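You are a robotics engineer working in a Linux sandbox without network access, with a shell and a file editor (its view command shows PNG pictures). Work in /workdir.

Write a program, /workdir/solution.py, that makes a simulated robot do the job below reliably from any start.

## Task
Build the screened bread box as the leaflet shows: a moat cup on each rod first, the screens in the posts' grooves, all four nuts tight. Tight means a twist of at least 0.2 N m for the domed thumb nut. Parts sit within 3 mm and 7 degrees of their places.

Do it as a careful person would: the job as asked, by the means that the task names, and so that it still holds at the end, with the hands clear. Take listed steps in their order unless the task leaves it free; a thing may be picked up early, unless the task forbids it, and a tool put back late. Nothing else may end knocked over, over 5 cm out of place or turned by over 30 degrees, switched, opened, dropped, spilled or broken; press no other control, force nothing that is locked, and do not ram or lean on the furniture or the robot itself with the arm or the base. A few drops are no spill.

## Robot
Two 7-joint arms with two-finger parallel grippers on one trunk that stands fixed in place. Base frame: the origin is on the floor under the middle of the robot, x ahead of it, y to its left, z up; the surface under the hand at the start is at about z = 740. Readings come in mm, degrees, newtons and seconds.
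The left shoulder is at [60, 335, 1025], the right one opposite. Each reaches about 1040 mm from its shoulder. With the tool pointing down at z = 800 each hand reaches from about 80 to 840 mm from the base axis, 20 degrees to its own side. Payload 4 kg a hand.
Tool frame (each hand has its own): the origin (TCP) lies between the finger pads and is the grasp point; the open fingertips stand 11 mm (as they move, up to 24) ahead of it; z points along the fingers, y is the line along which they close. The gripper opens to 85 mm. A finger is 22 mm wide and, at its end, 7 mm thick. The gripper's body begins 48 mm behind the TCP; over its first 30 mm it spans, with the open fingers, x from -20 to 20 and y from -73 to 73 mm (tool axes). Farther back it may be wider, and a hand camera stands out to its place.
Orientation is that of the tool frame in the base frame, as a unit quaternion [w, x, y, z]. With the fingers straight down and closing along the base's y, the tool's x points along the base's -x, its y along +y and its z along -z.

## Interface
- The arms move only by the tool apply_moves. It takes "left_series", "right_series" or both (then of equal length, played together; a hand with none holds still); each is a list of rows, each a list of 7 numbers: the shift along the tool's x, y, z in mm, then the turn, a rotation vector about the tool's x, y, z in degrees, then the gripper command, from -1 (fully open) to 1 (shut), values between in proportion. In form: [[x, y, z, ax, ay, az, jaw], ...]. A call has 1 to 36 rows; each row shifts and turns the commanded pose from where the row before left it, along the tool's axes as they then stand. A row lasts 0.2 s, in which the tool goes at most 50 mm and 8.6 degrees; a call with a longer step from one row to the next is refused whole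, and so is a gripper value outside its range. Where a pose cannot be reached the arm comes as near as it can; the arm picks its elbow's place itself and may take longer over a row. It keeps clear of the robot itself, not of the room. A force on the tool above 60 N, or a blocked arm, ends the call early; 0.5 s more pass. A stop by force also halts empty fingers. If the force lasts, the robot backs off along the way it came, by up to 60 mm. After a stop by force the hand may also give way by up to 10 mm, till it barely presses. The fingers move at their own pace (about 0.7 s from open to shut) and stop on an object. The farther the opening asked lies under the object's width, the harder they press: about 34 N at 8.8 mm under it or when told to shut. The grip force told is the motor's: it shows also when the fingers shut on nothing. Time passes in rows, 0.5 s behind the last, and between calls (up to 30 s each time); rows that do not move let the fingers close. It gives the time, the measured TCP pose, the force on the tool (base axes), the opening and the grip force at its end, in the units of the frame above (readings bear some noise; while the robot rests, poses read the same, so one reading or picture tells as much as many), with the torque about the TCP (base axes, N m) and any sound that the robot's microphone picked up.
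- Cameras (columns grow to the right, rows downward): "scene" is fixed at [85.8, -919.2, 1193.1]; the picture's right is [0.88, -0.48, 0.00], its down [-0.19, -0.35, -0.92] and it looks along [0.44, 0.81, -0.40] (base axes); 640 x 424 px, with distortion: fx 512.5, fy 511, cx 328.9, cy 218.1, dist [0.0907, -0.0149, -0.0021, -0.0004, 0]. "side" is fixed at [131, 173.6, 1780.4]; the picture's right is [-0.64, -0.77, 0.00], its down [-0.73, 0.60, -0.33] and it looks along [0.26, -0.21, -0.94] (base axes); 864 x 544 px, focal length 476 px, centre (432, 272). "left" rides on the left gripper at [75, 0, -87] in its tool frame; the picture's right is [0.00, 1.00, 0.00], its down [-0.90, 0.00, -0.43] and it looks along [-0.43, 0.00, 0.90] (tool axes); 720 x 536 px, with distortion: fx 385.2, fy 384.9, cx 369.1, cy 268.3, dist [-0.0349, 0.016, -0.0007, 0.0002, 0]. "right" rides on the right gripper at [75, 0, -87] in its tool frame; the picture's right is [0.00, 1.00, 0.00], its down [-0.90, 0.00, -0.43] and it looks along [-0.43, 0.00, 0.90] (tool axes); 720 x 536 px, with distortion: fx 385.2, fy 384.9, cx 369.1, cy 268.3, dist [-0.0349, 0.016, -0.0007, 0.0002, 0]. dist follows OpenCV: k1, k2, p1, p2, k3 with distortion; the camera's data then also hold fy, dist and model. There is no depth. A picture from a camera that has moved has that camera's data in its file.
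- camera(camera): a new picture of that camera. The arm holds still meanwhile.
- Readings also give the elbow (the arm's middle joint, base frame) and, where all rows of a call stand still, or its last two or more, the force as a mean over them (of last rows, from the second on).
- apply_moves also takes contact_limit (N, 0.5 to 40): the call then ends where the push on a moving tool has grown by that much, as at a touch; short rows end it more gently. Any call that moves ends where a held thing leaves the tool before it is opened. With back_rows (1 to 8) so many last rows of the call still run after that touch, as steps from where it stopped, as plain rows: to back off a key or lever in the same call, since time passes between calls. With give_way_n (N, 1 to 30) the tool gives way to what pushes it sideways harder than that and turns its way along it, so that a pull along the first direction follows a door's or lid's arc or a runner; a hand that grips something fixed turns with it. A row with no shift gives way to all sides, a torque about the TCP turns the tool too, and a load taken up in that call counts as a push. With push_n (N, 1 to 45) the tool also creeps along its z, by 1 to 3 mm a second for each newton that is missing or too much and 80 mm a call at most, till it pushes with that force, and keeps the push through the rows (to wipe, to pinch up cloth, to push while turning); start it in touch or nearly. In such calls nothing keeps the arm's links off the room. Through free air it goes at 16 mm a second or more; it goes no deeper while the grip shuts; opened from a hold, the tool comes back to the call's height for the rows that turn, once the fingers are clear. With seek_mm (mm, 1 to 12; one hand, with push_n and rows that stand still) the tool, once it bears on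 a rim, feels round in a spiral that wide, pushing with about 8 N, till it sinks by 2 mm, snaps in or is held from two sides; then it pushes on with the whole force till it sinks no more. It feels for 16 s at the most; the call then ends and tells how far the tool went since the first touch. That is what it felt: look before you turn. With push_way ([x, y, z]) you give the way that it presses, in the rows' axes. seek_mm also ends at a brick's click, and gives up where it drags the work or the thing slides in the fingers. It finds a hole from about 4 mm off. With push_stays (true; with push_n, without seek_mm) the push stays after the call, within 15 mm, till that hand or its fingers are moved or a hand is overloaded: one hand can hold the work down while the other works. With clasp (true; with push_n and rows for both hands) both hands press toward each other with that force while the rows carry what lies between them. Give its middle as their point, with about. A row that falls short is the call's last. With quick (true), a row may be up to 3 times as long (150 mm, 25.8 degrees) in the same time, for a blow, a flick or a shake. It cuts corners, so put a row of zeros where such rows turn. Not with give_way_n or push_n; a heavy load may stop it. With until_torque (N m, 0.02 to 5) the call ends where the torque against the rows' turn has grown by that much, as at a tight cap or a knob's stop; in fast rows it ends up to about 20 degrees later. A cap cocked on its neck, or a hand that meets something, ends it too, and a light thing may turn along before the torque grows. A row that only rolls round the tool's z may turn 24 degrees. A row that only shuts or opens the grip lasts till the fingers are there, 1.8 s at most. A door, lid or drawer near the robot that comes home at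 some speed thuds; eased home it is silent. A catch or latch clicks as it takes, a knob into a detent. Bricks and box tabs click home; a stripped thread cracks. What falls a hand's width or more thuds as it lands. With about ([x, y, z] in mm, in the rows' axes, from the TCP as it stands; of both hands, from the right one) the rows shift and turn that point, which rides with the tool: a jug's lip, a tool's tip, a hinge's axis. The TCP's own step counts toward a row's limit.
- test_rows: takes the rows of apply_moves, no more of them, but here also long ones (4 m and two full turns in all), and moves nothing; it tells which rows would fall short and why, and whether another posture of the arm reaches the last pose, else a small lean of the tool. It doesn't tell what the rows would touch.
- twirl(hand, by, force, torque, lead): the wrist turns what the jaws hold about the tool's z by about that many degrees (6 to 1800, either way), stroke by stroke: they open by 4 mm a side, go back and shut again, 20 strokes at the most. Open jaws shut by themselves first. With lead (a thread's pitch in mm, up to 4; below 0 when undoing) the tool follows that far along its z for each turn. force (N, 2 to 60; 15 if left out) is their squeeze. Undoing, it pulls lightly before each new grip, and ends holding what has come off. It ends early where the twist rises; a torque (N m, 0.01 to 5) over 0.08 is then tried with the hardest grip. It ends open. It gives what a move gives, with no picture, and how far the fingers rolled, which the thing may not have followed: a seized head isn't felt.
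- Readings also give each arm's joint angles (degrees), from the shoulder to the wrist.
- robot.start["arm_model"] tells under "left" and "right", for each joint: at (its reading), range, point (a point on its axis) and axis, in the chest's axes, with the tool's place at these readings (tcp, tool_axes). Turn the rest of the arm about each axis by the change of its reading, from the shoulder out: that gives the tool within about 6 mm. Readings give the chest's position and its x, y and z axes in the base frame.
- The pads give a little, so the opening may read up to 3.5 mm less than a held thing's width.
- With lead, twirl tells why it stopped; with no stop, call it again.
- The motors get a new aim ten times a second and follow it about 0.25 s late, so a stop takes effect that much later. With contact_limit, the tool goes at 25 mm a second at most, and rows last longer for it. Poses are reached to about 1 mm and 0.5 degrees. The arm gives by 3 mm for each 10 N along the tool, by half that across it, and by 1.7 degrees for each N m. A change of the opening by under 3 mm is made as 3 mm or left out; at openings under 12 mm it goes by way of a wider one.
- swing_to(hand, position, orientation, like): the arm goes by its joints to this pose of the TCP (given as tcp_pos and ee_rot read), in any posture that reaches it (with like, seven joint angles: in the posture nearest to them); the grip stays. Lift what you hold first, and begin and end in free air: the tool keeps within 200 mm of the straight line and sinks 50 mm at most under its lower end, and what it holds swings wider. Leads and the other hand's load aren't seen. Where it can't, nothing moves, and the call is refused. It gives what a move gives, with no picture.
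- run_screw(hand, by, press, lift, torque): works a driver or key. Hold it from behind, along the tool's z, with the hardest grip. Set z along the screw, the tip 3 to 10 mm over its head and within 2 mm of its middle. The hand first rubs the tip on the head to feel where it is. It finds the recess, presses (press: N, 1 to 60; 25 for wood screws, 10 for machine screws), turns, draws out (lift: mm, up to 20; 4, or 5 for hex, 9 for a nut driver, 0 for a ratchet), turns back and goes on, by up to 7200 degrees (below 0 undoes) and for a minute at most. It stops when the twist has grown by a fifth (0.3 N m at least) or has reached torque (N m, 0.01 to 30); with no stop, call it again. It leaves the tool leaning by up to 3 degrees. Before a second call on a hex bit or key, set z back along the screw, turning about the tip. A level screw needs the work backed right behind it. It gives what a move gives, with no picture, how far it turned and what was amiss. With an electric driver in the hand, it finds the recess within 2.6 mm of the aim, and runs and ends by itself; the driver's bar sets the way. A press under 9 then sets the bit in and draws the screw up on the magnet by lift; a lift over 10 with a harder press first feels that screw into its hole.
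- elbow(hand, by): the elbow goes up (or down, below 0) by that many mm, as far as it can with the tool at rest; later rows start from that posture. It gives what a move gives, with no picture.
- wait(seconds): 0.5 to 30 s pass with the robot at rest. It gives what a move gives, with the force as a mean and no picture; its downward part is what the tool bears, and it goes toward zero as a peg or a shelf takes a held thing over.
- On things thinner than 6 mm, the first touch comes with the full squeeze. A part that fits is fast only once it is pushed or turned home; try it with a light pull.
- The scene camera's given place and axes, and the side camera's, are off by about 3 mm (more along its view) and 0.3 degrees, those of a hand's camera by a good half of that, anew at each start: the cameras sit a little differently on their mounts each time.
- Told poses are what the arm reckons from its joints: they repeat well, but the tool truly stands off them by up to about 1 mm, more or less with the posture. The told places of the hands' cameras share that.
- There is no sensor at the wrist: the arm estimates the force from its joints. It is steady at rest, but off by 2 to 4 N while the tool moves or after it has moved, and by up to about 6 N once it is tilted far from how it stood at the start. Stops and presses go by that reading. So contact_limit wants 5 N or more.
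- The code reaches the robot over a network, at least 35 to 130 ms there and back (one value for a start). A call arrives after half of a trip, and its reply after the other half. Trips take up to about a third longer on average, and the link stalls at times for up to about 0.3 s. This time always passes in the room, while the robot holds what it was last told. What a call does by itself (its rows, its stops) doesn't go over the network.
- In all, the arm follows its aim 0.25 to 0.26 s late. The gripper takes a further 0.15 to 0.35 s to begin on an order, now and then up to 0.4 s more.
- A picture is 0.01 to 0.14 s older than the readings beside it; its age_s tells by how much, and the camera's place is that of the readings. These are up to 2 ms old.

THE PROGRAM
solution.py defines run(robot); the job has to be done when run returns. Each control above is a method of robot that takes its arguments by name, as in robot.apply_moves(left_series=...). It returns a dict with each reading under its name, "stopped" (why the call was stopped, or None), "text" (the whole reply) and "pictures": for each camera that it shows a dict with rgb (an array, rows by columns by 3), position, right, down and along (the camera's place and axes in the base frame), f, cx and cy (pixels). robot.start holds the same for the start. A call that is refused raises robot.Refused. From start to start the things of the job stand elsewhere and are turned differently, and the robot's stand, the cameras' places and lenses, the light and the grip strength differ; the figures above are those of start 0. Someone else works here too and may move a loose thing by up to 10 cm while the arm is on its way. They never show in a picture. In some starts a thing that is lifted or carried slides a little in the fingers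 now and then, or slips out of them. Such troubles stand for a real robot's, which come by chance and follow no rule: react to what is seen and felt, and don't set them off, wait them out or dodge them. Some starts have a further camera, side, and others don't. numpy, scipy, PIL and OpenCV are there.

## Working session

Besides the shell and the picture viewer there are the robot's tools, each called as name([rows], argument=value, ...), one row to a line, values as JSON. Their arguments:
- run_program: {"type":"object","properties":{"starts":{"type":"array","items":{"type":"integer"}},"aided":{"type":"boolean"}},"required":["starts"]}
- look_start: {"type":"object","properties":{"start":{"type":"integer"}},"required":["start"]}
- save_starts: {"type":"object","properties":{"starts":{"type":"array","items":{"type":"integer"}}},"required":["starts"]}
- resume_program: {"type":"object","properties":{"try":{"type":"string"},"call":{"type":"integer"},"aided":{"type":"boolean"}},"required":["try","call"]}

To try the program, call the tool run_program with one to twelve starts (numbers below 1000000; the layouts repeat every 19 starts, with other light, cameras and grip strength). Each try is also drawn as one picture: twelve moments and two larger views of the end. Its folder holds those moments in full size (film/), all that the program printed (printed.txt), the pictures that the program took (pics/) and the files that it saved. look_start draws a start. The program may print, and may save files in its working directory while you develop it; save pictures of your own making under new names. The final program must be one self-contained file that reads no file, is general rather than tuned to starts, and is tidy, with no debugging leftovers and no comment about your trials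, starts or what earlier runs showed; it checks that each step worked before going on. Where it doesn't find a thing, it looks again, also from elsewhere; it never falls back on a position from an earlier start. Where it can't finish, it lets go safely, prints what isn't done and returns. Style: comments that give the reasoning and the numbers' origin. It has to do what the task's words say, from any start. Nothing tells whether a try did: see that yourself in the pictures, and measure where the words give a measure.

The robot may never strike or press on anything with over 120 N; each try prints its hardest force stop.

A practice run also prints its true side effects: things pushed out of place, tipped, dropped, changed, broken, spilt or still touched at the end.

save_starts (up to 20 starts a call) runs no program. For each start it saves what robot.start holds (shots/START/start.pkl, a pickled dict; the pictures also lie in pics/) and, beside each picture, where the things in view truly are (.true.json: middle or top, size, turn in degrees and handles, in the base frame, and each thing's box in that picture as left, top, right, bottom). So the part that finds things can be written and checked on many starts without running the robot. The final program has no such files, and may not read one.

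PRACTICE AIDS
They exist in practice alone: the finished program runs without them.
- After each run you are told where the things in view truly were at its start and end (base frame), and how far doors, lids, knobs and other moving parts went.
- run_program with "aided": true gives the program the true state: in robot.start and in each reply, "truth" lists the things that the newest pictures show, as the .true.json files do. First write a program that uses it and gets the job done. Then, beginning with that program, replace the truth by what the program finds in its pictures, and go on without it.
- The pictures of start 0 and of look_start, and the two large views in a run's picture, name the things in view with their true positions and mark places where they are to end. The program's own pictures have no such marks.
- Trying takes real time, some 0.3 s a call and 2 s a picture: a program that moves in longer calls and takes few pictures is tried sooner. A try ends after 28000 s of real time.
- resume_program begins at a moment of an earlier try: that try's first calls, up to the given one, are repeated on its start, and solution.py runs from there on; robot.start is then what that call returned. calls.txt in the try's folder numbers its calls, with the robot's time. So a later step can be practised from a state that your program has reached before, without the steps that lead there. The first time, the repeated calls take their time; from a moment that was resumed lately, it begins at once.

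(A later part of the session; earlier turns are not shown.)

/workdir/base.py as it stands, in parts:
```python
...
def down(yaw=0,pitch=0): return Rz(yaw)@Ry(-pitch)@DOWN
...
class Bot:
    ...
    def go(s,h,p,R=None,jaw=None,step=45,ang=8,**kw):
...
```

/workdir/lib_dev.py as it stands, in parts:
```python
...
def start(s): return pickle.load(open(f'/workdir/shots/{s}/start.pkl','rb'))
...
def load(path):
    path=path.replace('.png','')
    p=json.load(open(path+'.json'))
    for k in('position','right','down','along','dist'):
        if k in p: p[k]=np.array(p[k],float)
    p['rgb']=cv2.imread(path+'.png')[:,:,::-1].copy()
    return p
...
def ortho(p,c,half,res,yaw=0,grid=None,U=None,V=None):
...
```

View /workdir/v1.png

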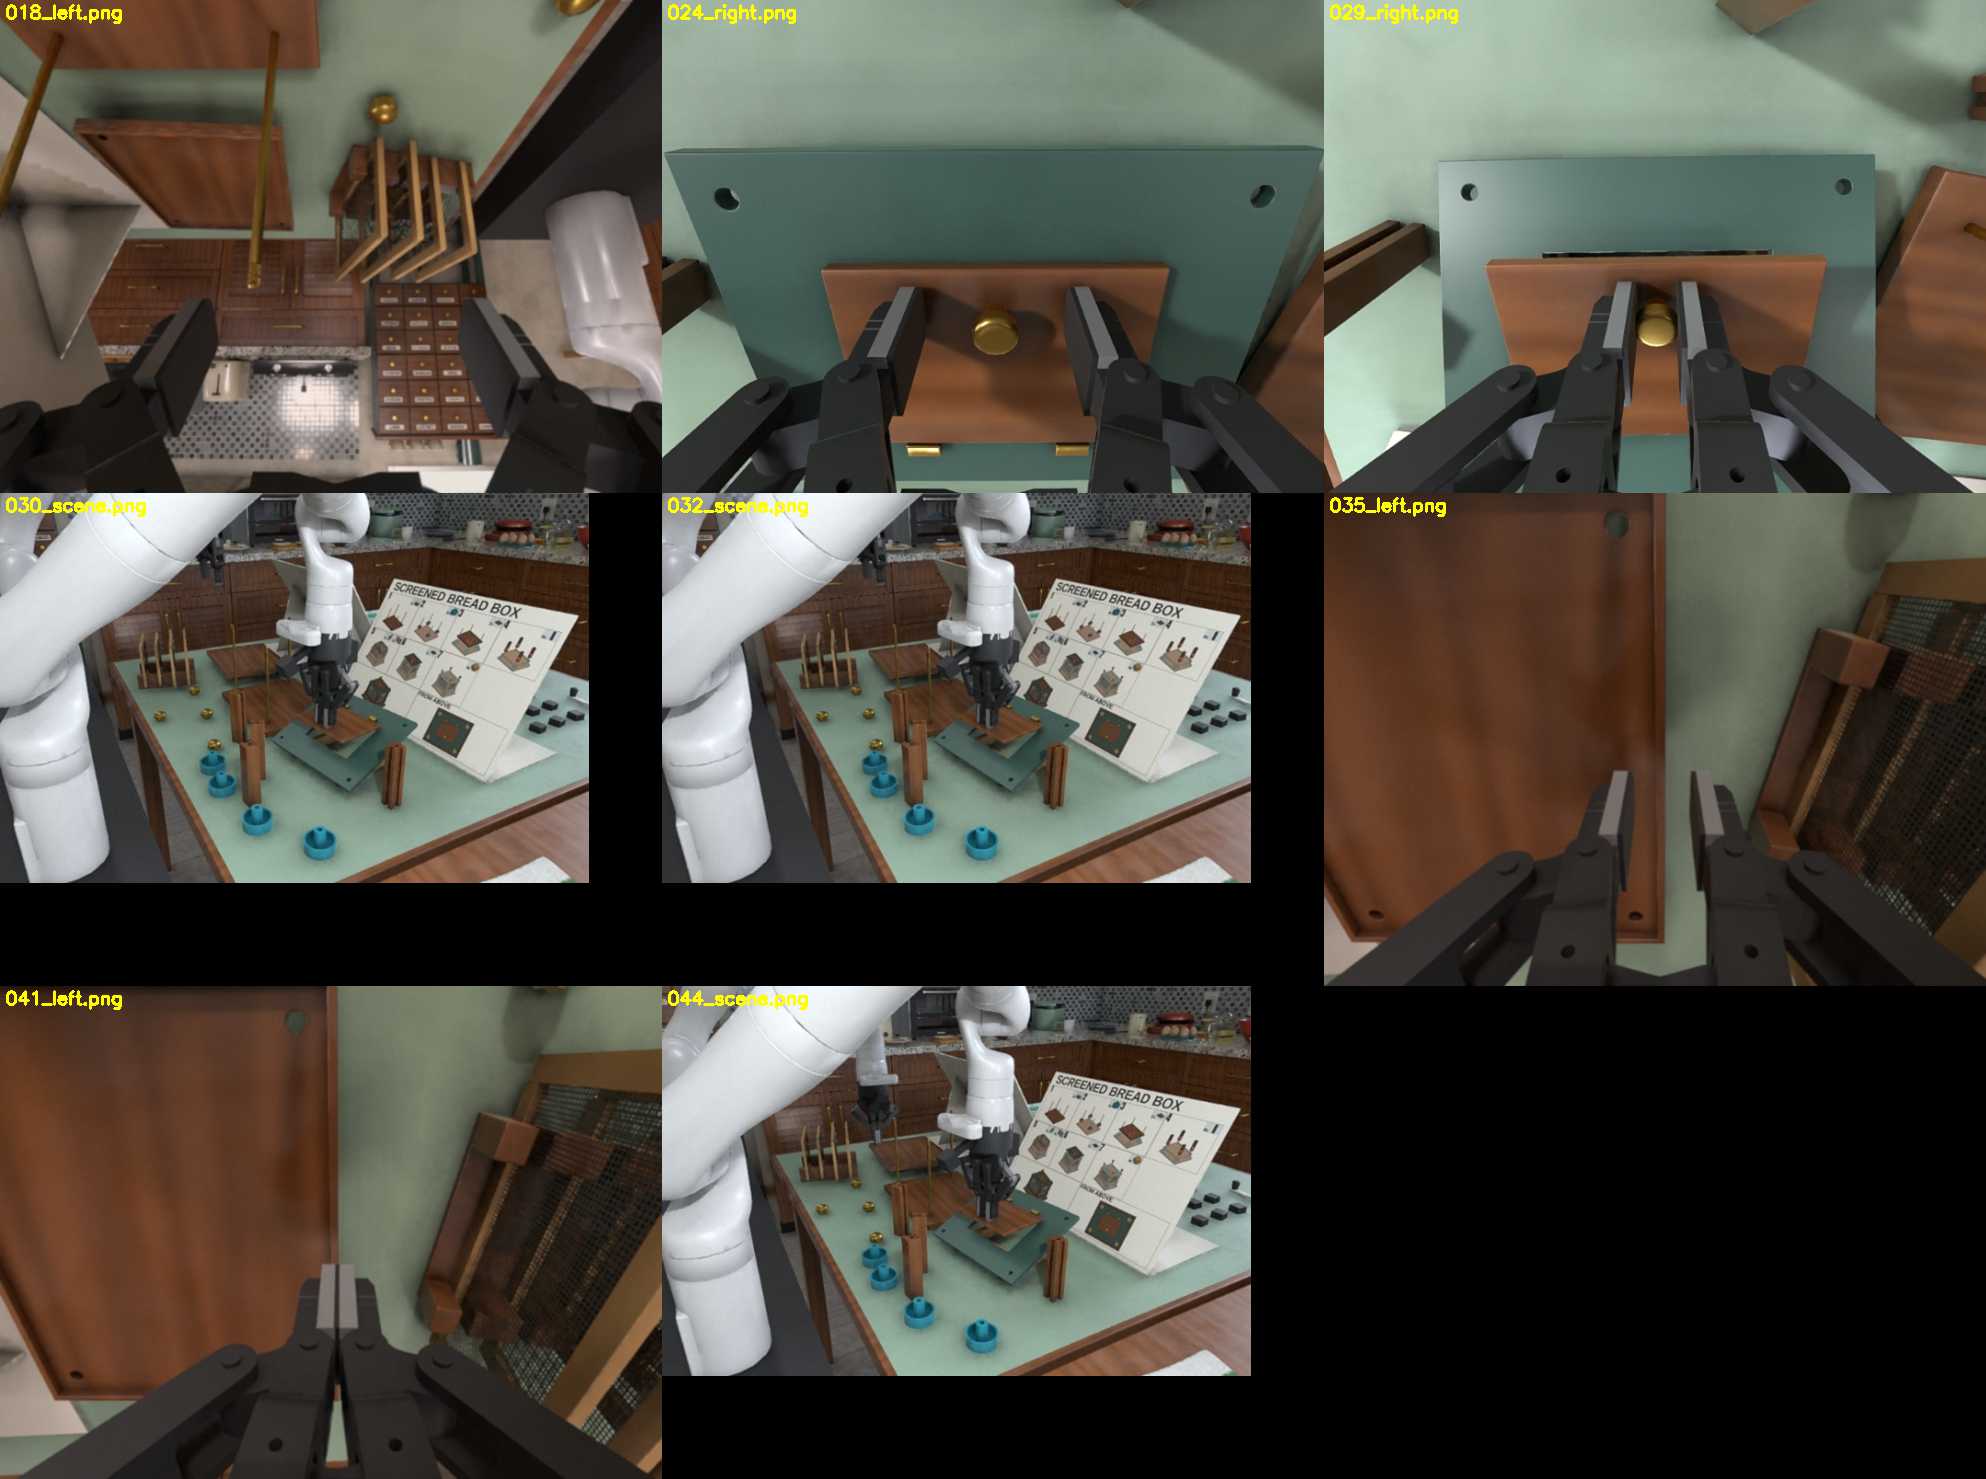

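```bash
cd /workdir; cat base.py > solution.py; cat >> solution.py <<'E'
def run(robot):
    b=Bot(robot)
    p=[260,-600,1000]
    b.go('right',[350,-560,1050],down(-28.5))
    b.go('right',p,down(-28.5))
    robot.camera(camera='scene')
    b.go('right',p,down(-118.5))
    robot.camera(camera='scene')
    b.go('right',p,down(-118.5),jaw=0)
    b.go('right',p,down(-118.5),jaw=0)
    robot.camera(camera='scene')
    b.go('right',p,down(-118.5),jaw=1)
    b.go('right',p,down(-118.5),jaw=1)
    robot.camera(camera='scene')
    b.go('right',p,down(-28.5))
    robot.camera(camera='scene')
    b.go('right',[450,-400,1050],down(0),jaw=-1)
    b.go('right',[500,-600,950],down(0))
    b.go('right',[520,-560,900],down(-90,0))
    b.go('left',[541,480,1000],down(90,0))
    b.go('left',[541,440,900],down(90,-50))
    b.go('left',[541,440,800],down(90,-70))
    robot.camera(camera='left')
    b.go('left',[541,450,1000],down(180,0))
    b.go('left',[541,450,1000],down(270,0))
    b.go('left',[541,400,790],down(270,30))
    robot.camera(camera='left')
E
```

```text
(no output)
```

run_program(starts=[0])

```text
start 0: the program ran to its end; ended at 37 s after 24 calls; force stops 0; side effects: none; picture: runs/005_start0/film.png
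truly, at the start (base frame, mm): bread box plinth middle [510.0, -40.0, 831.0], turned -90.0 degrees; rimmed floor board middle [541.0, 231.0, 768.0], turned -94.0 degrees; green roof board middle [501.0, -295.0, 769.0], turned -81.0 degrees; moat cup middle [293.0, -211.0, 756.0], turned -91.0 degrees; grooved post middle [371.0, -141.0, 792.0], turned -62.0 degrees; moat cup middle [285.0, -281.0, 756.0], turned -95.0 degrees; grooved post middle [354.0, -276.0, 792.0], turned 65.0 degrees; moat cup middle [300.0, -391.0, 756.0], turned -90.0 degrees; grooved post middle [315.0, -335.0, 792.0], turned 7.0 degrees; moat cup middle [355.0, -477.0, 756.0], turned 70.0 degrees; grooved post middle [504.0, -446.0, 792.0], turned -178.0 degrees; long fly screen middle [383.0, 245.0, 798.0], turned -105.0 degrees; long fly screen middle [350.0, 254.0, 798.0], turned -105.0 degrees; short fly screen middle [317.0, 263.0, 798.0], turned -105.0 degrees; short fly screen middle [284.0, 271.0, 798.0], turned -105.0 degrees; domed thumb nut middle [348.0, -10.0, 750.0], turned -51.0 degrees
truly, at the end (base frame, mm): bread box plinth middle [510.0, -40.0, 831.0], turned -90.0 degrees; rimmed floor board middle [541.0, 231.0, 768.0], turned -94.0 degrees; green roof board middle [501.0, -295.0, 769.0], turned -81.0 degrees; moat cup middle [293.0, -211.0, 756.0], turned -91.0 degrees; grooved post middle [371.0, -141.0, 792.0], turned -62.0 degrees; moat cup middle [285.0, -281.0, 756.0], turned -95.0 degrees; grooved post middle [354.0, -276.0, 792.0], turned 65.0 degrees; moat cup middle [300.0, -391.0, 756.0], turned -90.0 degrees; grooved post middle [315.0, -335.0, 792.0], turned 7.0 degrees; moat cup middle [355.0, -477.0, 756.0], turned 70.0 degrees; grooved post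 middle [504.0, -446.0, 792.0], turned -178.0 degrees; long fly screen middle [383.0, 245.0, 798.0], turned -105.0 degrees; long fly screen middle [350.0, 254.0, 798.0], turned -105.0 degrees; short fly screen middle [317.0, 263.0, 798.0], turned -105.0 degrees; short fly screen middle [284.0, 271.0, 798.0], turned -105.0 degrees; domed thumb nut middle [348.0, -10.0, 750.0], turned -51.0 degrees
right [ 350 -560 1050] err [-0.6 -0.5  0. ] [ 0.44 -0.11  0.01] F [-0.2, 1.7, -0.5] w 85.1 J [-93.2, 36.8, -92.5, 94.2, 36.3, 88.0, 150.1] t 2.0
right [ 260 -600 1000] err [-0.1  0.4  0.8] [-0.22  0.06 -0.1 ] F [0.6, 0.3, -0.8] w 85.1 J [-111.5, 41.3, -98.2, 106.6, 41.4, 82.8, 155.8] t 3.1
right [ 260 -600 1000] err [ 0.1 -0.3 -0.8] [-0.51 -0.04 -0.06] F [0.0, -0.4, -1.7] w 85.1 J [-110.8, 20.6, -74.4, 107.0, 21.7, 68.3, 90.5] t 6.2
right [ 260 -600 1000] err [0.2 0.1 0.4] [ 0.26  0.02 -0.01] F [-0.9, -1.7, 0.2] w 43.3 J [-110.5, 21.0, -74.3, 106.4, 21.5, 69.2, 90.7] t 7.7
right [ 260 -600 1000] err [0.2 0.1 0.4] [ 0.26  0.02 -0.01] F [-1.0, -1.7, 0.1] w 43.3 J [-110.5, 21.1, -74.3, 106.4, 21.5, 69.2, 90.7] t 8.4
right [ 260 -600 1000] err [-0.1 -0.6 -0.3] [-0.27  0.24 -0.01] F [-0.5, -0.5, -0.1] w 0.0 J [-110.2, 20.8, -74.1, 106.6, 21.9, 68.9, 90.4] t 9.8
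right [ 260 -600 1000] err [ 0.   0.3 -0.5] [ 0.26  0.02 -0.01] F [0.0, -0.1, 0.0] w 0.0 J [-110.4, 21.1, -74.2, 106.5, 21.6, 69.0, 90.7] t 10.6
right [ 260 -600 1000] err [ 0.2  1.  -0.6] [-0.2  -0.3   0.15] F [-0.8, -0.4, -2.1] w 0.0 J [-111.8, 41.3, -98.2, 106.9, 41.3, 82.2, 156.2] t 13.6
right [ 450 -400 1050] err [-0.4 -0.1  0. ] [0.   0.23 0.11] F [-0.8, -1.1, 0.6] w 84.7 J [-59.8, 37.3, -87.4, 89.7, 37.2, 88.9, 152.1] t 15.8
right [ 500 -600  950] err [-0.2 -0.1 -0.5] [0.11 0.11 0.  ] F [0.3, 0.4, -0.2] w 84.7 J [-66.0, 54.9, -77.6, 78.5, 53.1, 86.8, 172.5] t 17.8
right [ 520 -560  900] err [1.1 0.3 1.2] [-0.24 -0.08 -0.16] F [0.8, -0.6, 0.7] w 84.7 J [-55.7, 47.2, -55.1, 83.7, 40.2, 69.9, 85.2] t 20.9
left [ 541  480 1000] err [-0.3 -0.1 -0.8] [-0.   -0.16  0.  ] F [-1.2, -1.0, 2.1] w 85.1 J [-26.9, 29.5, -15.7, 77.1, 7.9, 74.3, 101.1] t 24.2
left [541 440 900] err [ 0.6 -0.4  0.7] [-0.05 -0.1  -0.22] F [-0.1, 1.0, -0.4] w 85.1 J [-49.5, 56.6, -28.4, 71.1, -19.7, 82.5, 124.8] t 26.1
left [541 440 800] err [-1.2  0.6 -0.8] [0.22 0.35 0.35] F [1.4, 3.0, -1.0] w 85.1 J [-52.7, 79.4, -30.6, 60.2, -22.8, 89.5, 132.7] t 27.4
left [ 541  450 1000] err [-0.9 -0.7 -0.5] [ 0.11 -0.34  0.11] F [-1.1, -0.9, 1.0] w 85.1 J [-5.5, 27.2, 13.7, 79.9, -6.5, 73.4, 19.5] t 31.6
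left [ 541  450 1000] err [ 0.7  0.9 -0.1] [-0.16  0.   -0.4 ] F [0.1, 0.4, 0.1] w 85.1 J [6.0, 29.6, 33.5, 79.6, -16.5, 75.8, -61.5] t 35.4
left [541 400 790] err [-0.8  0.2  0.9] [-0.1   0.14  0.21] F [0.4, -0.2, 0.5] w 85.1 J [-15.0, 50.7, 17.3, 89.2, -44.3, 65.9, -34.7] t 37.1
```

```bash
cd /workdir; R=$(ls -d runs/* | tail -1); F=($(ls $R/pics/*.png | grep -v 000_)); python3 - ${F[@]} <<'E'
import sys
from lib_dev import *
F=sys.argv[1:]
ims=[]
for f in F[:5]:
    p=load(f); a=np.radians(-28.5)
    ims.append(ortho(p,[260,-600,1080],(120,130),2.6,0,20,U=[np.cos(a),np.sin(a),0],V=[0,0,-1]))
ims.append(cv2.resize(cv2.imread(F[-1]),ims[0].shape[1::-1]))
cv2.imwrite('v1.png',np.vstack([np.hstack(ims[:3]),np.hstack(ims[3:])]))
ims=[]
for s in range(19):
    p=load(f'shots/{s}/pics/000_side')
    i=ortho(p,[600,-50,760],(580,400),0.42,-90,100); cv2.putText(i,str(s),(5,25),0,1,(0,0,255),2); ims.append(i)
ims.append(ims[0]*0)
cv2.imwrite('v2.png',np.vstack([np.hstack(ims[i*4:i*4+4]) for i in range(5)]))
E
```

```text
(no output)
```

View /workdir/v1.png

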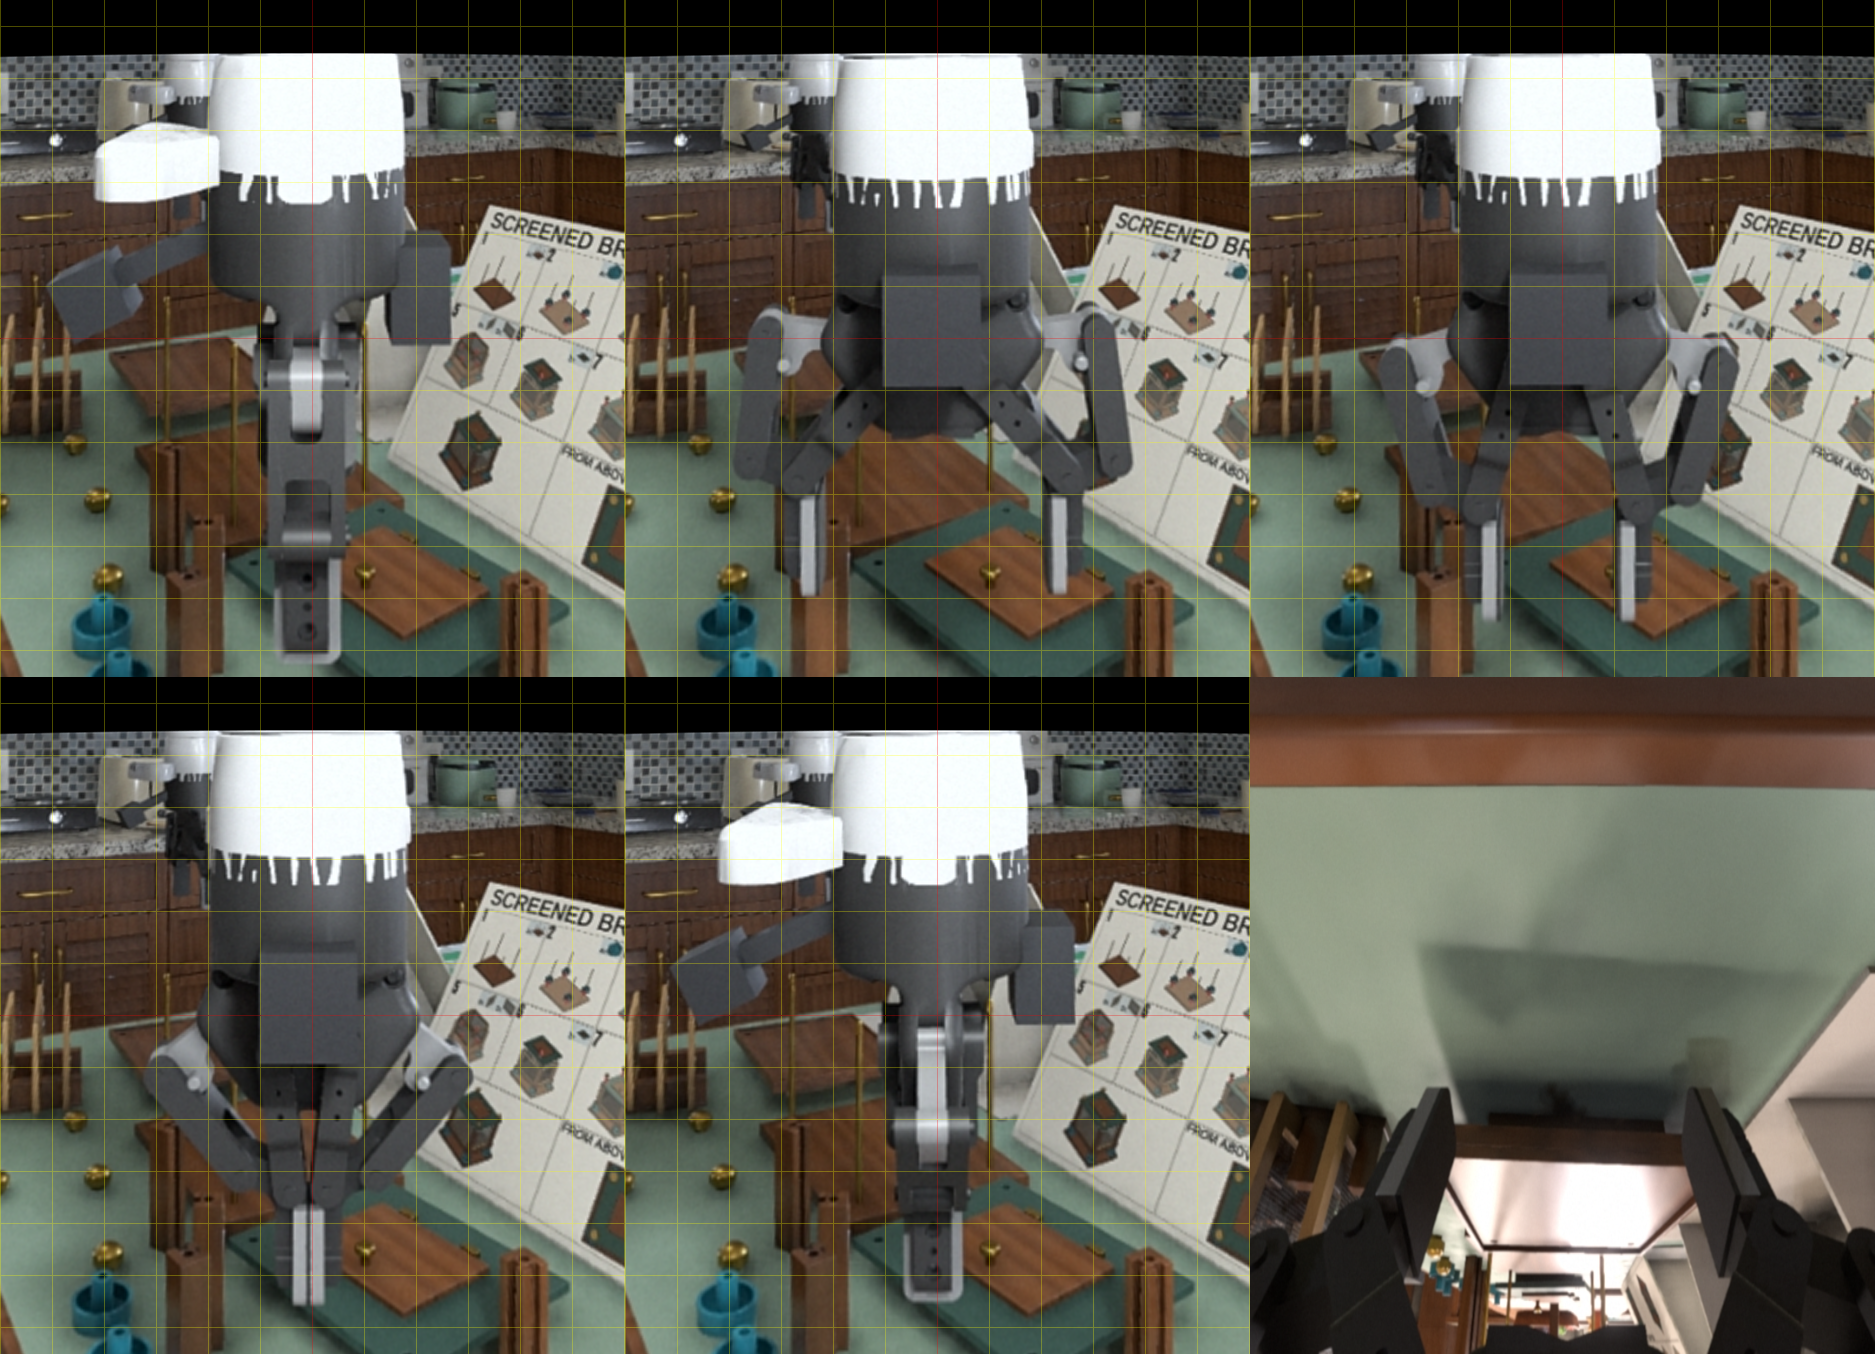

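View /workdir/v2.png

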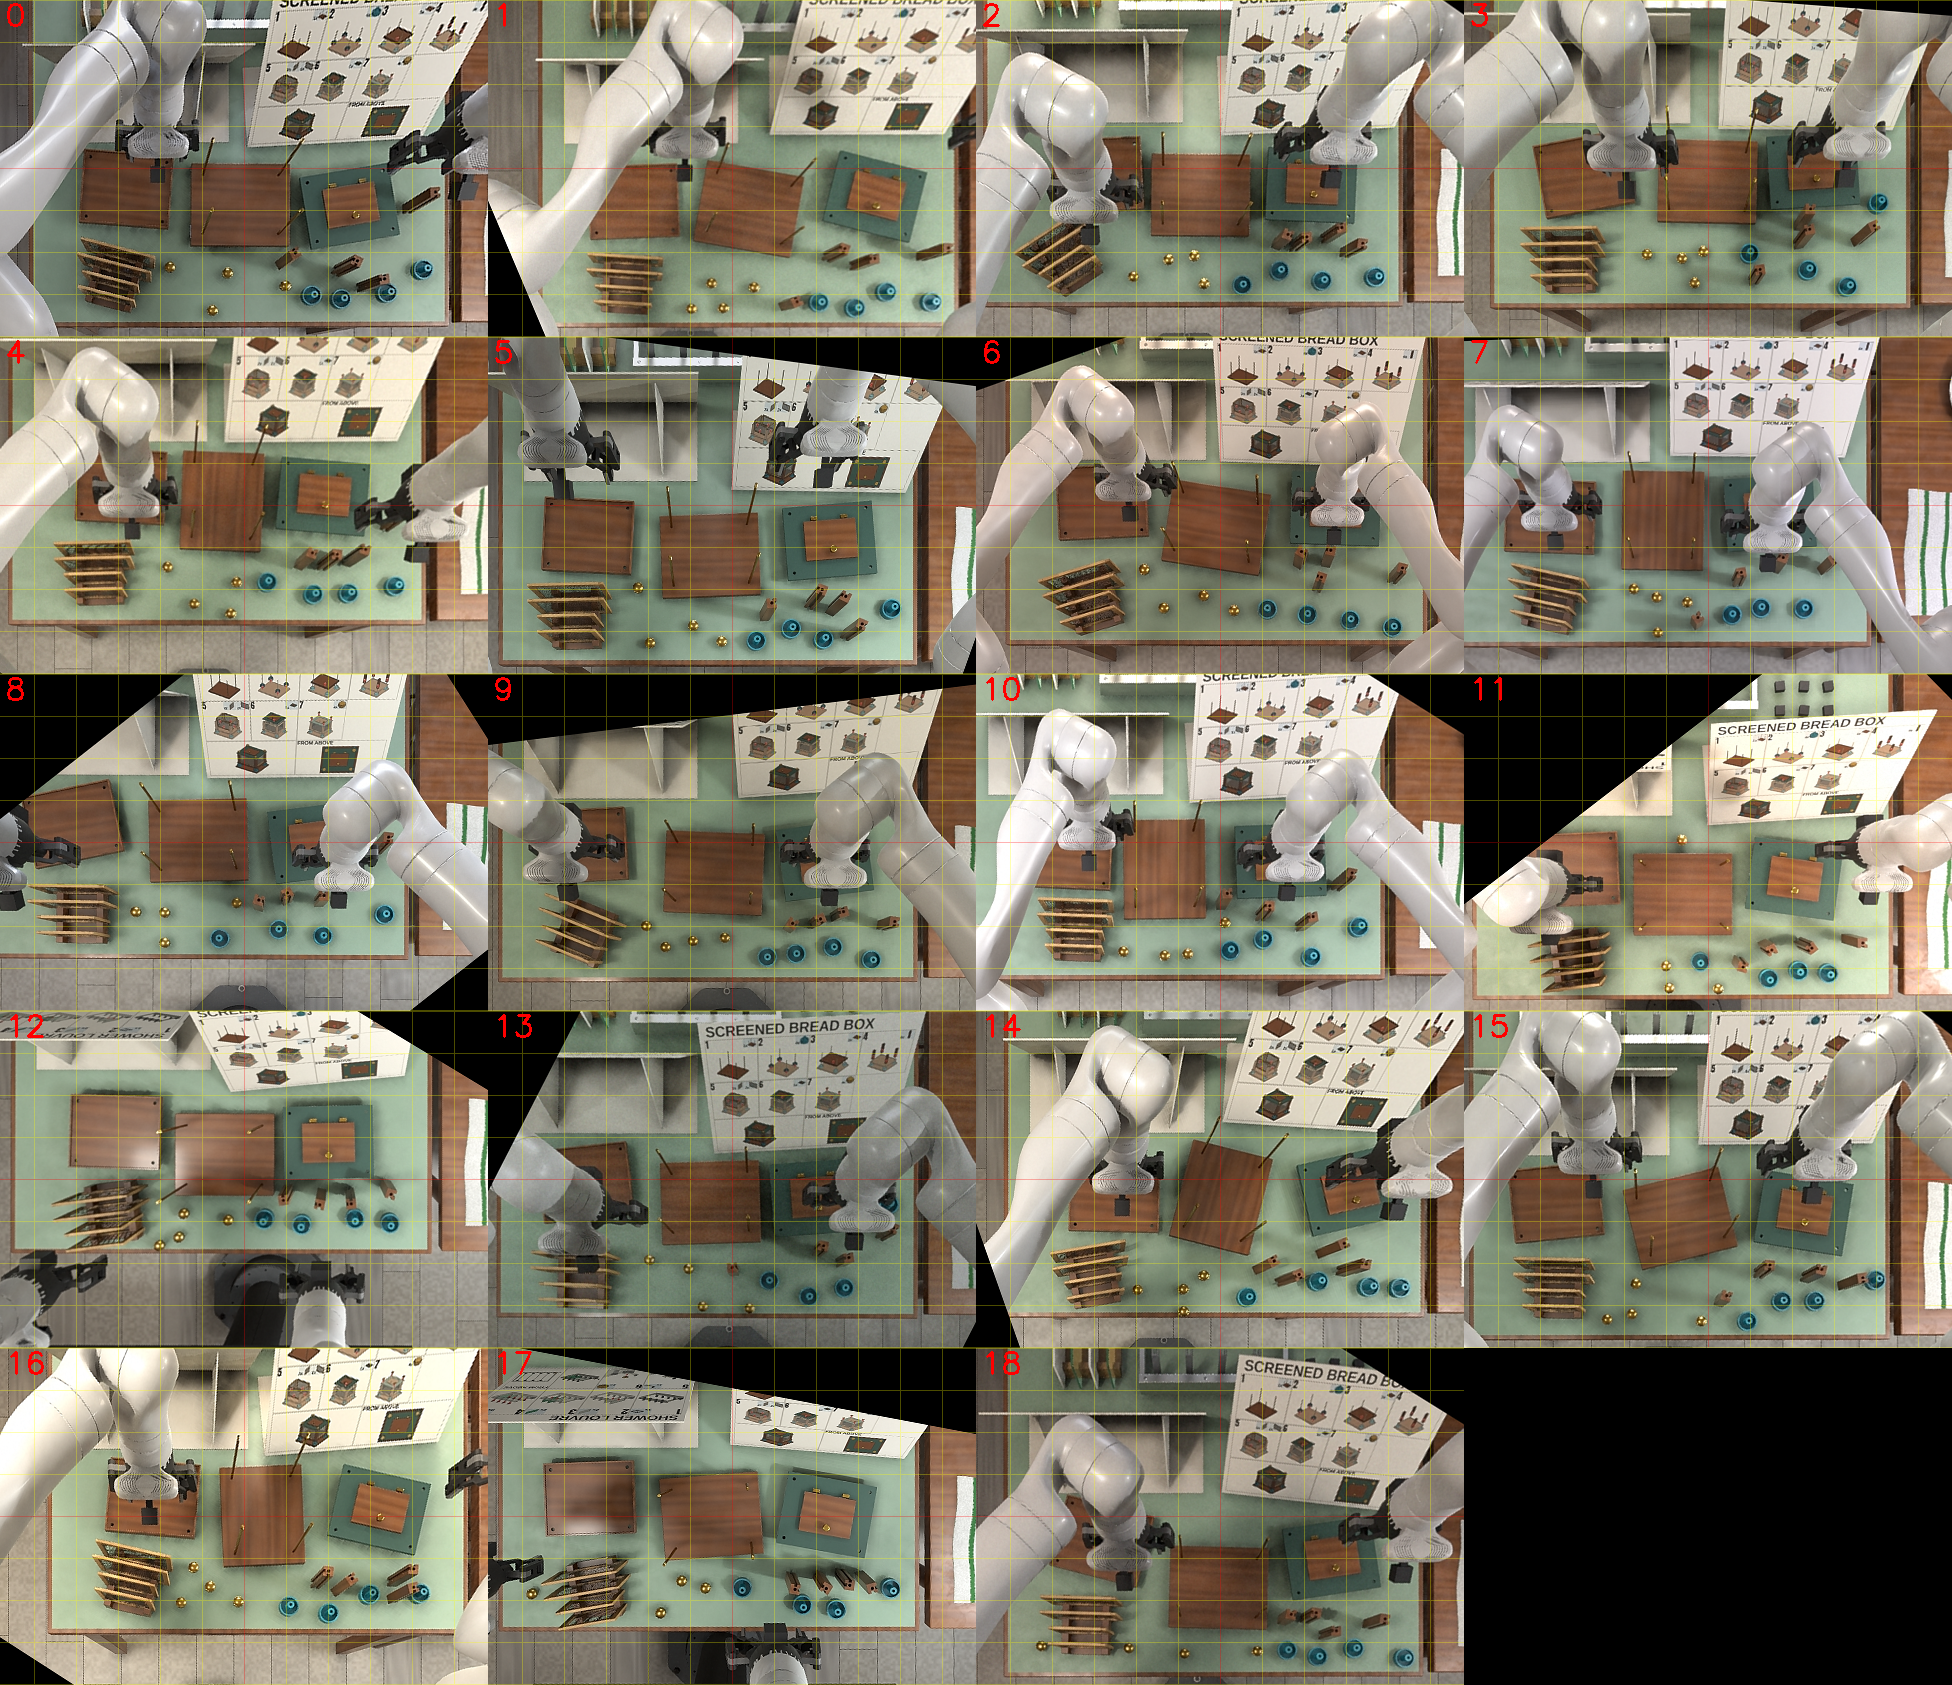

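```bash
cd /workdir; cat > kin_test.py <<'E'
from base import *
from lib_dev import start
import re,sys
class Kin:
    def __init__(s,m,chest):
        s.at=np.array(m['at']); s.pt=np.array(m['point'])+chest; s.ax=np.array(m['axis']); s.ax/=np.linalg.norm(s.ax,axis=1)[:,None]
        s.tcp=np.array(m['tcp'])+chest; s.R=np.array(m['tool_axes']).T; s.rng=np.array(m['range'])
    def fk(s,q):
        R=np.eye(3);t=np.zeros(3);P=[];A=[]
        for i in range(7):
            P.append(R@s.pt[i]+t);A.append(R@s.ax[i])
            r=Rot.from_rotvec(s.ax[i]*np.radians(q[i]-s.at[i])).as_matrix()
            t=t+R@(s.pt[i]-r@s.pt[i]); R=R@r
        p=R@s.tcp+t;P=np.array(P);A=np.array(A)
        J=np.vstack([np.cross(A,p-P).T,A.T])
        return p,R@s.R,J,P
    def follow(s,q,p1,R1,n=40):
        p0,R0,_,_=s.fk(q); rv=Rot.from_matrix(R1@R0.T).as_rotvec(); q=np.array(q,float)
        for k in list(range(1,n+1))+[n,n]:
            p,R,J,_=s.fk(q)
            e=np.r_[p0+(p1-p0)*k/n-p,Rot.from_matrix(Rot.from_rotvec(rv*k/n).as_matrix()@R0@R.T).as_rotvec()]
            q+=np.degrees(np.linalg.pinv(J)@e)
        return q
d=start(0)
K={h:Kin(d['arm_model'][h],np.array(d['chest position'])) for h in('left','right')}
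for run in ('003_start0','005_start0'):
    last={h:np.array(d[h+'_joint angles']) for h in K}
    for l in open(f'runs/{run}/printed.txt'):
        m=re.match(r'(left|right) \[(.*?)\] err \[(.*?)\].* J (\[.*\]) t',l)
        if not m: continue
        h=m[1];p=np.array(m[2].split(),float)+np.array(m[3].split(),float);q=np.array(eval(m[4]))
        pf,R,_,_=K[h].fk(q)
        qq=K[h].follow(last[h],pf,R)
        print(h,np.round(pf-p,1),q,np.round(qq-q))
        last[h]=q
E
python3 kin_test.py
```

```text
left [ 0.1  0.5 -0.6] [-28.6  16.2 -43.   91.5  11.2  76.7 164.1] [ 0. -0.  0.  0. -0. -0.  0.]
right [-0.1 -0.1 -0.4] [-52.6  63.1 -63.2  98.1  50.6  84.1 151.4] [ 0. -0.  0.  0. -0. -0.  0.]
right [ 0.2 -0.   0. ] [-78.6  49.8 -72.7 133.7  76.5  45.1 133. ] [-0.  1. -1. -0.  0.  1. -0.]
right [ 0.1  0.1 -0.1] [-68.6  38.9 -93.2 104.6  39.3  80.8 146.5] [-0. -2.  2. -0. -2. -1.  2.]
right [0.1 0.3 0. ] [-31.5  55.2 -69.3  99.2  35.9  83.3 130.9] [-0.  0. -1. -0.  0.  0. -0.]
right [-0.3  0.2 -0.1] [-42.4  39.2 -78.2 122.9  46.9  58.1 118.2] [ 0. -0.  0.  0. -0. -0.  0.]
right [ 0.2 -0.5 -0.5] [-20.9  62.2 -64.2  63.   39.5 103.4 146.1] [-0.  0. -1. -0.  1.  0. -0.]
right [ 0.3 -0.3  0.2] [-39.3  44.8 -74.  104.4  47.1  68.5 129.7] [ 0. -0.  0.  0. -0. -0.  0.]
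right [-0.3 -0.  -0.2] [-55.6  31.3 -92.9  98.3  31.1  84.5 139. ] [ 0.  0. -0.  0.  0.  0. -0.]
right [ 0.7 -0.   0.3] [-14.   41.2 -70.7  92.9  40.   75.2 116.9] [ 0. -0.  0.  0. -0. -0.  0.]
right [-0.3  0.3  0.4] [-12.8  23.1 -67.9 117.4  56.7  51.2  92.7] [-0.  0. -0. -0.  0.  0. -0.]
right [0.5 0.1 0.6] [ 15.9  54.3 -47.1  30.1  24.6 117.5 137.2] [ -2.   3. -16.  -0.  12.   2.  -4.]
right [-0.1 -0.  -0. ] [-45.8  12.4 -60.9  98.8  11.2  75.3 162.8] [-0.  0. -1. -0.  0.  0. -0.]
left [ 0.2 -0.   0.3] [ -3.8   8.6 -53.9 100.3   7.3  74.7 128.3] [-0.  0. -1. -0.  0.  0. -0.]
left [0.1 0.8 0.4] [ 15.9  61.  -41.9  79.8  19.9  68.1 123.7] [ 0. -0.  1.  0. -1. -0.  0.]
left [ 0.3 -0.1  0.3] [ 27.3  44.6 -32.3 102.7  33.4  42.7 102.4] [ 0. -0.  0.  0. -0. -0.  0.]
left [ 0.2 -0.1  0.2] [ -0.3   6.8 -48.5 101.    5.3  73.9 130.4] [-1.  0. -1. -0.  0.  0. -0.]
left [ 0.   0.2 -0.1] [-16.5  29.5 -38.3  97.3   9.1  83.3 155.5] [ 0. -0.  0.  0. -0. -0.  0.]
left [ 0.4 -0.2  0.4] [-25.5 -14.2 -37.2 135.6  -9.1  46.2 173.9] [-0. -0. -0. -0. -0.  0.  0.]
left [0.2 0.3 0.2] [-82.4 -37.4 -89.7 115.6 -24.5  66.1 103.2] [-1.  6. -6.  0.  6. -3. -8.]
left [-0.1 -0.1 -0.2] [-167.6  -12.4 -172.6   91.6   -1.7   76.   175.2] [ 38.  -8.  53.  -1. -16.   4.  16.]
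left [ 0.1 -0.5 -0.1] [-171.7  -55.2 -175.3   48.9   -6.1  101.3  175.4] [-0.  0. -0.  0.  0. -0. -0.]
left [-0.1  0.3  0.4] [-171.7  -55.1 -175.2   49.1   -6.1  101.1  175.4] [-0.  0. -0.  0.  0. -0. -0.]
left [0.2 0.3 0.3] [-171.4  -54.4 -175.    50.3   -6.1   99.9  175.3] [-0.  0. -0.  0.  0. -0. -0.]
right [-0.4 -0.1 -0.3] [-93.2  36.8 -92.5  94.2  36.3  88.  150.1] [ 0.  0. -0.  0.  0.  0. -0.]
right [ 0.4  0.1 -0.1] [-111.5   41.3  -98.2  106.6   41.4   82.8  155.8] [-0. -0.  0. -0. -0. -0.  0.]
right [-0.1  0.2 -0.2] [-110.8   20.6  -74.4  107.    21.7   68.3   90.5] [-0.  0. -0. -0.  0.  0. -0.]
right [-0.2  0.4  0. ] [-110.5   21.   -74.3  106.4   21.5   69.2   90.7] [-0.  0. -0. -0.  0.  0. -0.]
right [-0.2  0.5 -0.3] [-110.5   21.1  -74.3  106.4   21.5   69.2   90.7] [ 0. -0.  0.  0. -0. -0.  0.]
right [0.1 0.  0.1] [-110.2   20.8  -74.1  106.6   21.9   68.9   90.4] [-0.  0. -0. -0.  0.  0. -0.]
right [ 0.3 -0.1 -0. ] [-110.4   21.1  -74.2  106.5   21.6   69.    90.7] [-0.  0. -0. -0.  0.  0. -0.]
right [0.7 0.1 0. ] [-111.8   41.3  -98.2  106.9   41.3   82.2  156.2] [ 0.  0. -0.  0.  0.  0. -0.]
right [0.2 0.2 0.4] [-59.8  37.3 -87.4  89.7  37.2  88.9 152.1] [ 0. -0.  0.  0. -0. -0.  0.]
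right [-0.3 -0.  -0.1] [-66.   54.9 -77.6  78.5  53.1  86.8 172.5] [ 0. -0.  0.  0. -0. -0.  0.]
right [ 0.1 -0.3 -0. ] [-55.7  47.2 -55.1  83.7  40.2  69.9  85.2] [-0.  0. -1. -0.  1.  0. -1.]
left [-0.  -0.5 -0.2] [-26.9  29.5 -15.7  77.1   7.9  74.3 101.1] [ 0. -0.  0.  0. -0. -0.  0.]
left [ 0.1  0.4 -0.3] [-49.5  56.6 -28.4  71.1 -19.7  82.5 124.8] [ 0. -0.  0.  0. -0.  0.  0.]
left [ 0.3 -0.   0.4] [-52.7  79.4 -30.6  60.2 -22.8  89.5 132.7] [ 0. -0.  0.  0. -0.  0.  0.]
left [-0.  -0.1  0.2] [-5.5 27.2 13.7 79.9 -6.5 73.4 19.5] [-4. -0. -7. -0.  3. -0. -3.]
left [-0.3 -0.1 -0.2] [  6.   29.6  33.5  79.6 -16.5  75.8 -61.5] [ 1.  0.  1.  0. -0.  0.  0.]
left [ 0.2 -0.5  0.3] [-15.   50.7  17.3  89.2 -44.3  65.9 -34.7] [-0. -0. -1. -0.  0. -0. -0.]
```

```bash
cd /workdir; cat > base.py <<'E'
import numpy as np, cv2
from scipy.spatial.transform import Rotation as Rot
np.set_printoptions(suppress=True,linewidth=200)
def quat_R(q): return Rot.from_quat([q[1],q[2],q[3],q[0]]).as_matrix()
def R_quat(R):
    q=Rot.from_matrix(R).as_quat(); return [float(x) for x in (q[3],q[0],q[1],q[2])]
DOWN=np.diag([-1.,1.,-1.])
def Rz(a): return Rot.from_euler('z',a,degrees=True).as_matrix()
def Ry(a): return Rot.from_euler('y',a,degrees=True).as_matrix()
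def Rx(a): return Rot.from_euler('x',a,degrees=True).as_matrix()
def down(yaw=0,pitch=0): return Rz(yaw)@Ry(-pitch)@DOWN
CAM=np.array([75.,0,-87]); ALONG=np.array([-0.4309,0,0.9024])
def T(r,name):
    for t in r.get('truth',[]):
        if name in t['name']: print('   ',t['name'],t['centre'],t['yaw'],t['tilt'],t['foot_top_z'])
class Bot:
    def __init__(s,robot):
        s.r=robot; s.last=robot.start; s.jaw={h:1-2*s.last[h+'_width']/85.1 if s.last[h+'_grasp_force']<5 else 1 for h in('left','right')}
        s.cmd={h:s.pose(h) for h in s.jaw}
    def pose(s,h): return np.array(s.last[h+'_tcp_pos'],float),quat_R(s.last[h+'_ee_rot'])
    def rows(s,h,p,R,jaw,step=45,ang=8):
        p0,R0=s.cmd[h]; p=np.array(p,float)
        rv=Rot.from_matrix(R0.T@R).as_rotvec(degrees=True)
        n=int(max(1,np.ceil(np.linalg.norm(p-p0)/step),np.ceil(np.linalg.norm(rv)/ang)))
        out=[];Rc=R0
        for i in range(n):
            out.append([*(Rc.T@(p-p0)/n),*(rv/n),np.clip(jaw,-1,1)]); Rc=Rc@Rot.from_rotvec(rv/n,degrees=True).as_matrix()
        return [[float(x) for x in r] for r in out]
    def go(s,h,p=None,R=None,w=None,step=45,ang=8,extra=0,**kw):
        if R is None: R=s.cmd[h][1]
        if p is None: p=s.cmd[h][0]
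        if w is not None: s.jaw[h]=1-2*w/85
        rows=s.rows(h,p,R,s.jaw[h],step,ang)
        rows+=[[0]*6+[rows[-1][6]]]*extra
        s.cmd[h]=(np.array(p,float),R)
        for i in range(0,len(rows),36):
            s.last=s.r.apply_moves(**{h+'_series':rows[i:i+36]},**kw)
            if s.last['stopped']: print('STOP',s.last['stopped']); s.cmd[h]=s.pose(h); break
        s.say(h,p,R)
        return s.last
    def say(s,h,p,R):
        q,Q=s.pose(h)
        print(h[0],np.round(p,1),'e',np.round(q-p,1),np.round(Rot.from_matrix(Q@R.T).as_rotvec(degrees=True),2),'F',s.last[h+'_force'],'w',s.last[h+'_width'],'J',[round(x) for x in s.last[h+'_joint angles']])
    def swing(s,h,p,R,like=None):
        kw={} if like is None else {'like':like}
        s.last=s.r.swing_to(hand=h,position=[float(x) for x in p],orientation=R_quat(R),**kw)
        s.cmd[h]=(np.array(p,float),R); s.say(h,p,R); print(s.last['stopped'],s.last['clock'])
    def look(s,h,target,dist,yaw=0,pitch=0):
        R=down(yaw,pitch)
        p=np.array(target,float)-R@(CAM+ALONG*dist)
        s.go(h,p,R)
        return s.r.camera(camera=h)
E
cat base.py > solution.py; cat >> solution.py <<'E'
def run(robot):
    b=Bot(robot)
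    R=down(0,0)
    for k in range(2):
        b.go('right',[470,-290,960],R)
        for z in (950,945,942,939,936): b.go('right',[470,-290,z],R,step=2)
    b.go('right',[470,-290,960],R)
    for z in (950,945,942,939,936): b.go('right',[470,-290,z],R,step=10,extra=4)
    b.go('right',[400,-400,1000],R)
    # floor board side pinch
    a=-94.3; c=np.array([542,231.5,0]); u=np.array([np.cos(np.radians(a)),np.sin(np.radians(a)),0]); Z=np.array([0,0,1.])
    def side(phi):
        z=u*np.cos(np.radians(phi))-Z*np.sin(np.radians(phi)); x=-np.cross(Z,u); y=np.cross(z,x)
        return np.stack([x,y,z],1)
    print(side(30))
    edge=c-105*u+762*Z
    def tcp(corner,phi,w,s,tip):
        Rr=side(phi); up=Rr[:,1]*np.sign(Rr[2,1])
        return corner+up*w/2+Rr[:,2]*(s-tip)
    b.go('left',[500,400,1000],down(0))
    b.swing('left',[545,390,950],side(30),like=[-50,60,-30,60,-20,90,40])
    p=tcp(edge-2*Z,30,36,22,23)
    b.go('left',p-side(30)[:,2]*40+[0,0,20],side(30),w=36)
    robot.camera(camera='left')
    b.go('left',p-side(30)[:,2]*30,side(30))
    b.go('left',p,side(30),contact_limit=8,step=8)
    r=robot.camera(camera='left'); T(r,'floor')
    r=robot.camera(camera='scene')
    for h,phi,w in ((12,25,32),(24,19,26),(35,12,20),(35,12,0)):
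        b.go('left',tcp(edge+h*Z+u*h*h/330,phi,max(w,13),22,24),side(phi),w=w,step=4,ang=2)
        r=robot.camera(camera='left'); T(r,'floor')
    b.go('left',w=0); print(b.last['left_grasp_force'])
    b.go('left',tcp(edge+90*Z,0,13,22,24),side(0),step=8,ang=2)
    r=robot.camera(camera='left'); T(r,'floor')
    b.go('left',tcp(edge+170*Z,0,13,22,24),side(0),step=20)
    r=b.last=robot.wait(seconds=20); print(r['left_force'],r['left_ft_torque'],r['left_width'])
    r=robot.camera(camera='left'); T(r,'floor')
    r=robot.camera(camera='scene')
E
```

```text
(no output)
```

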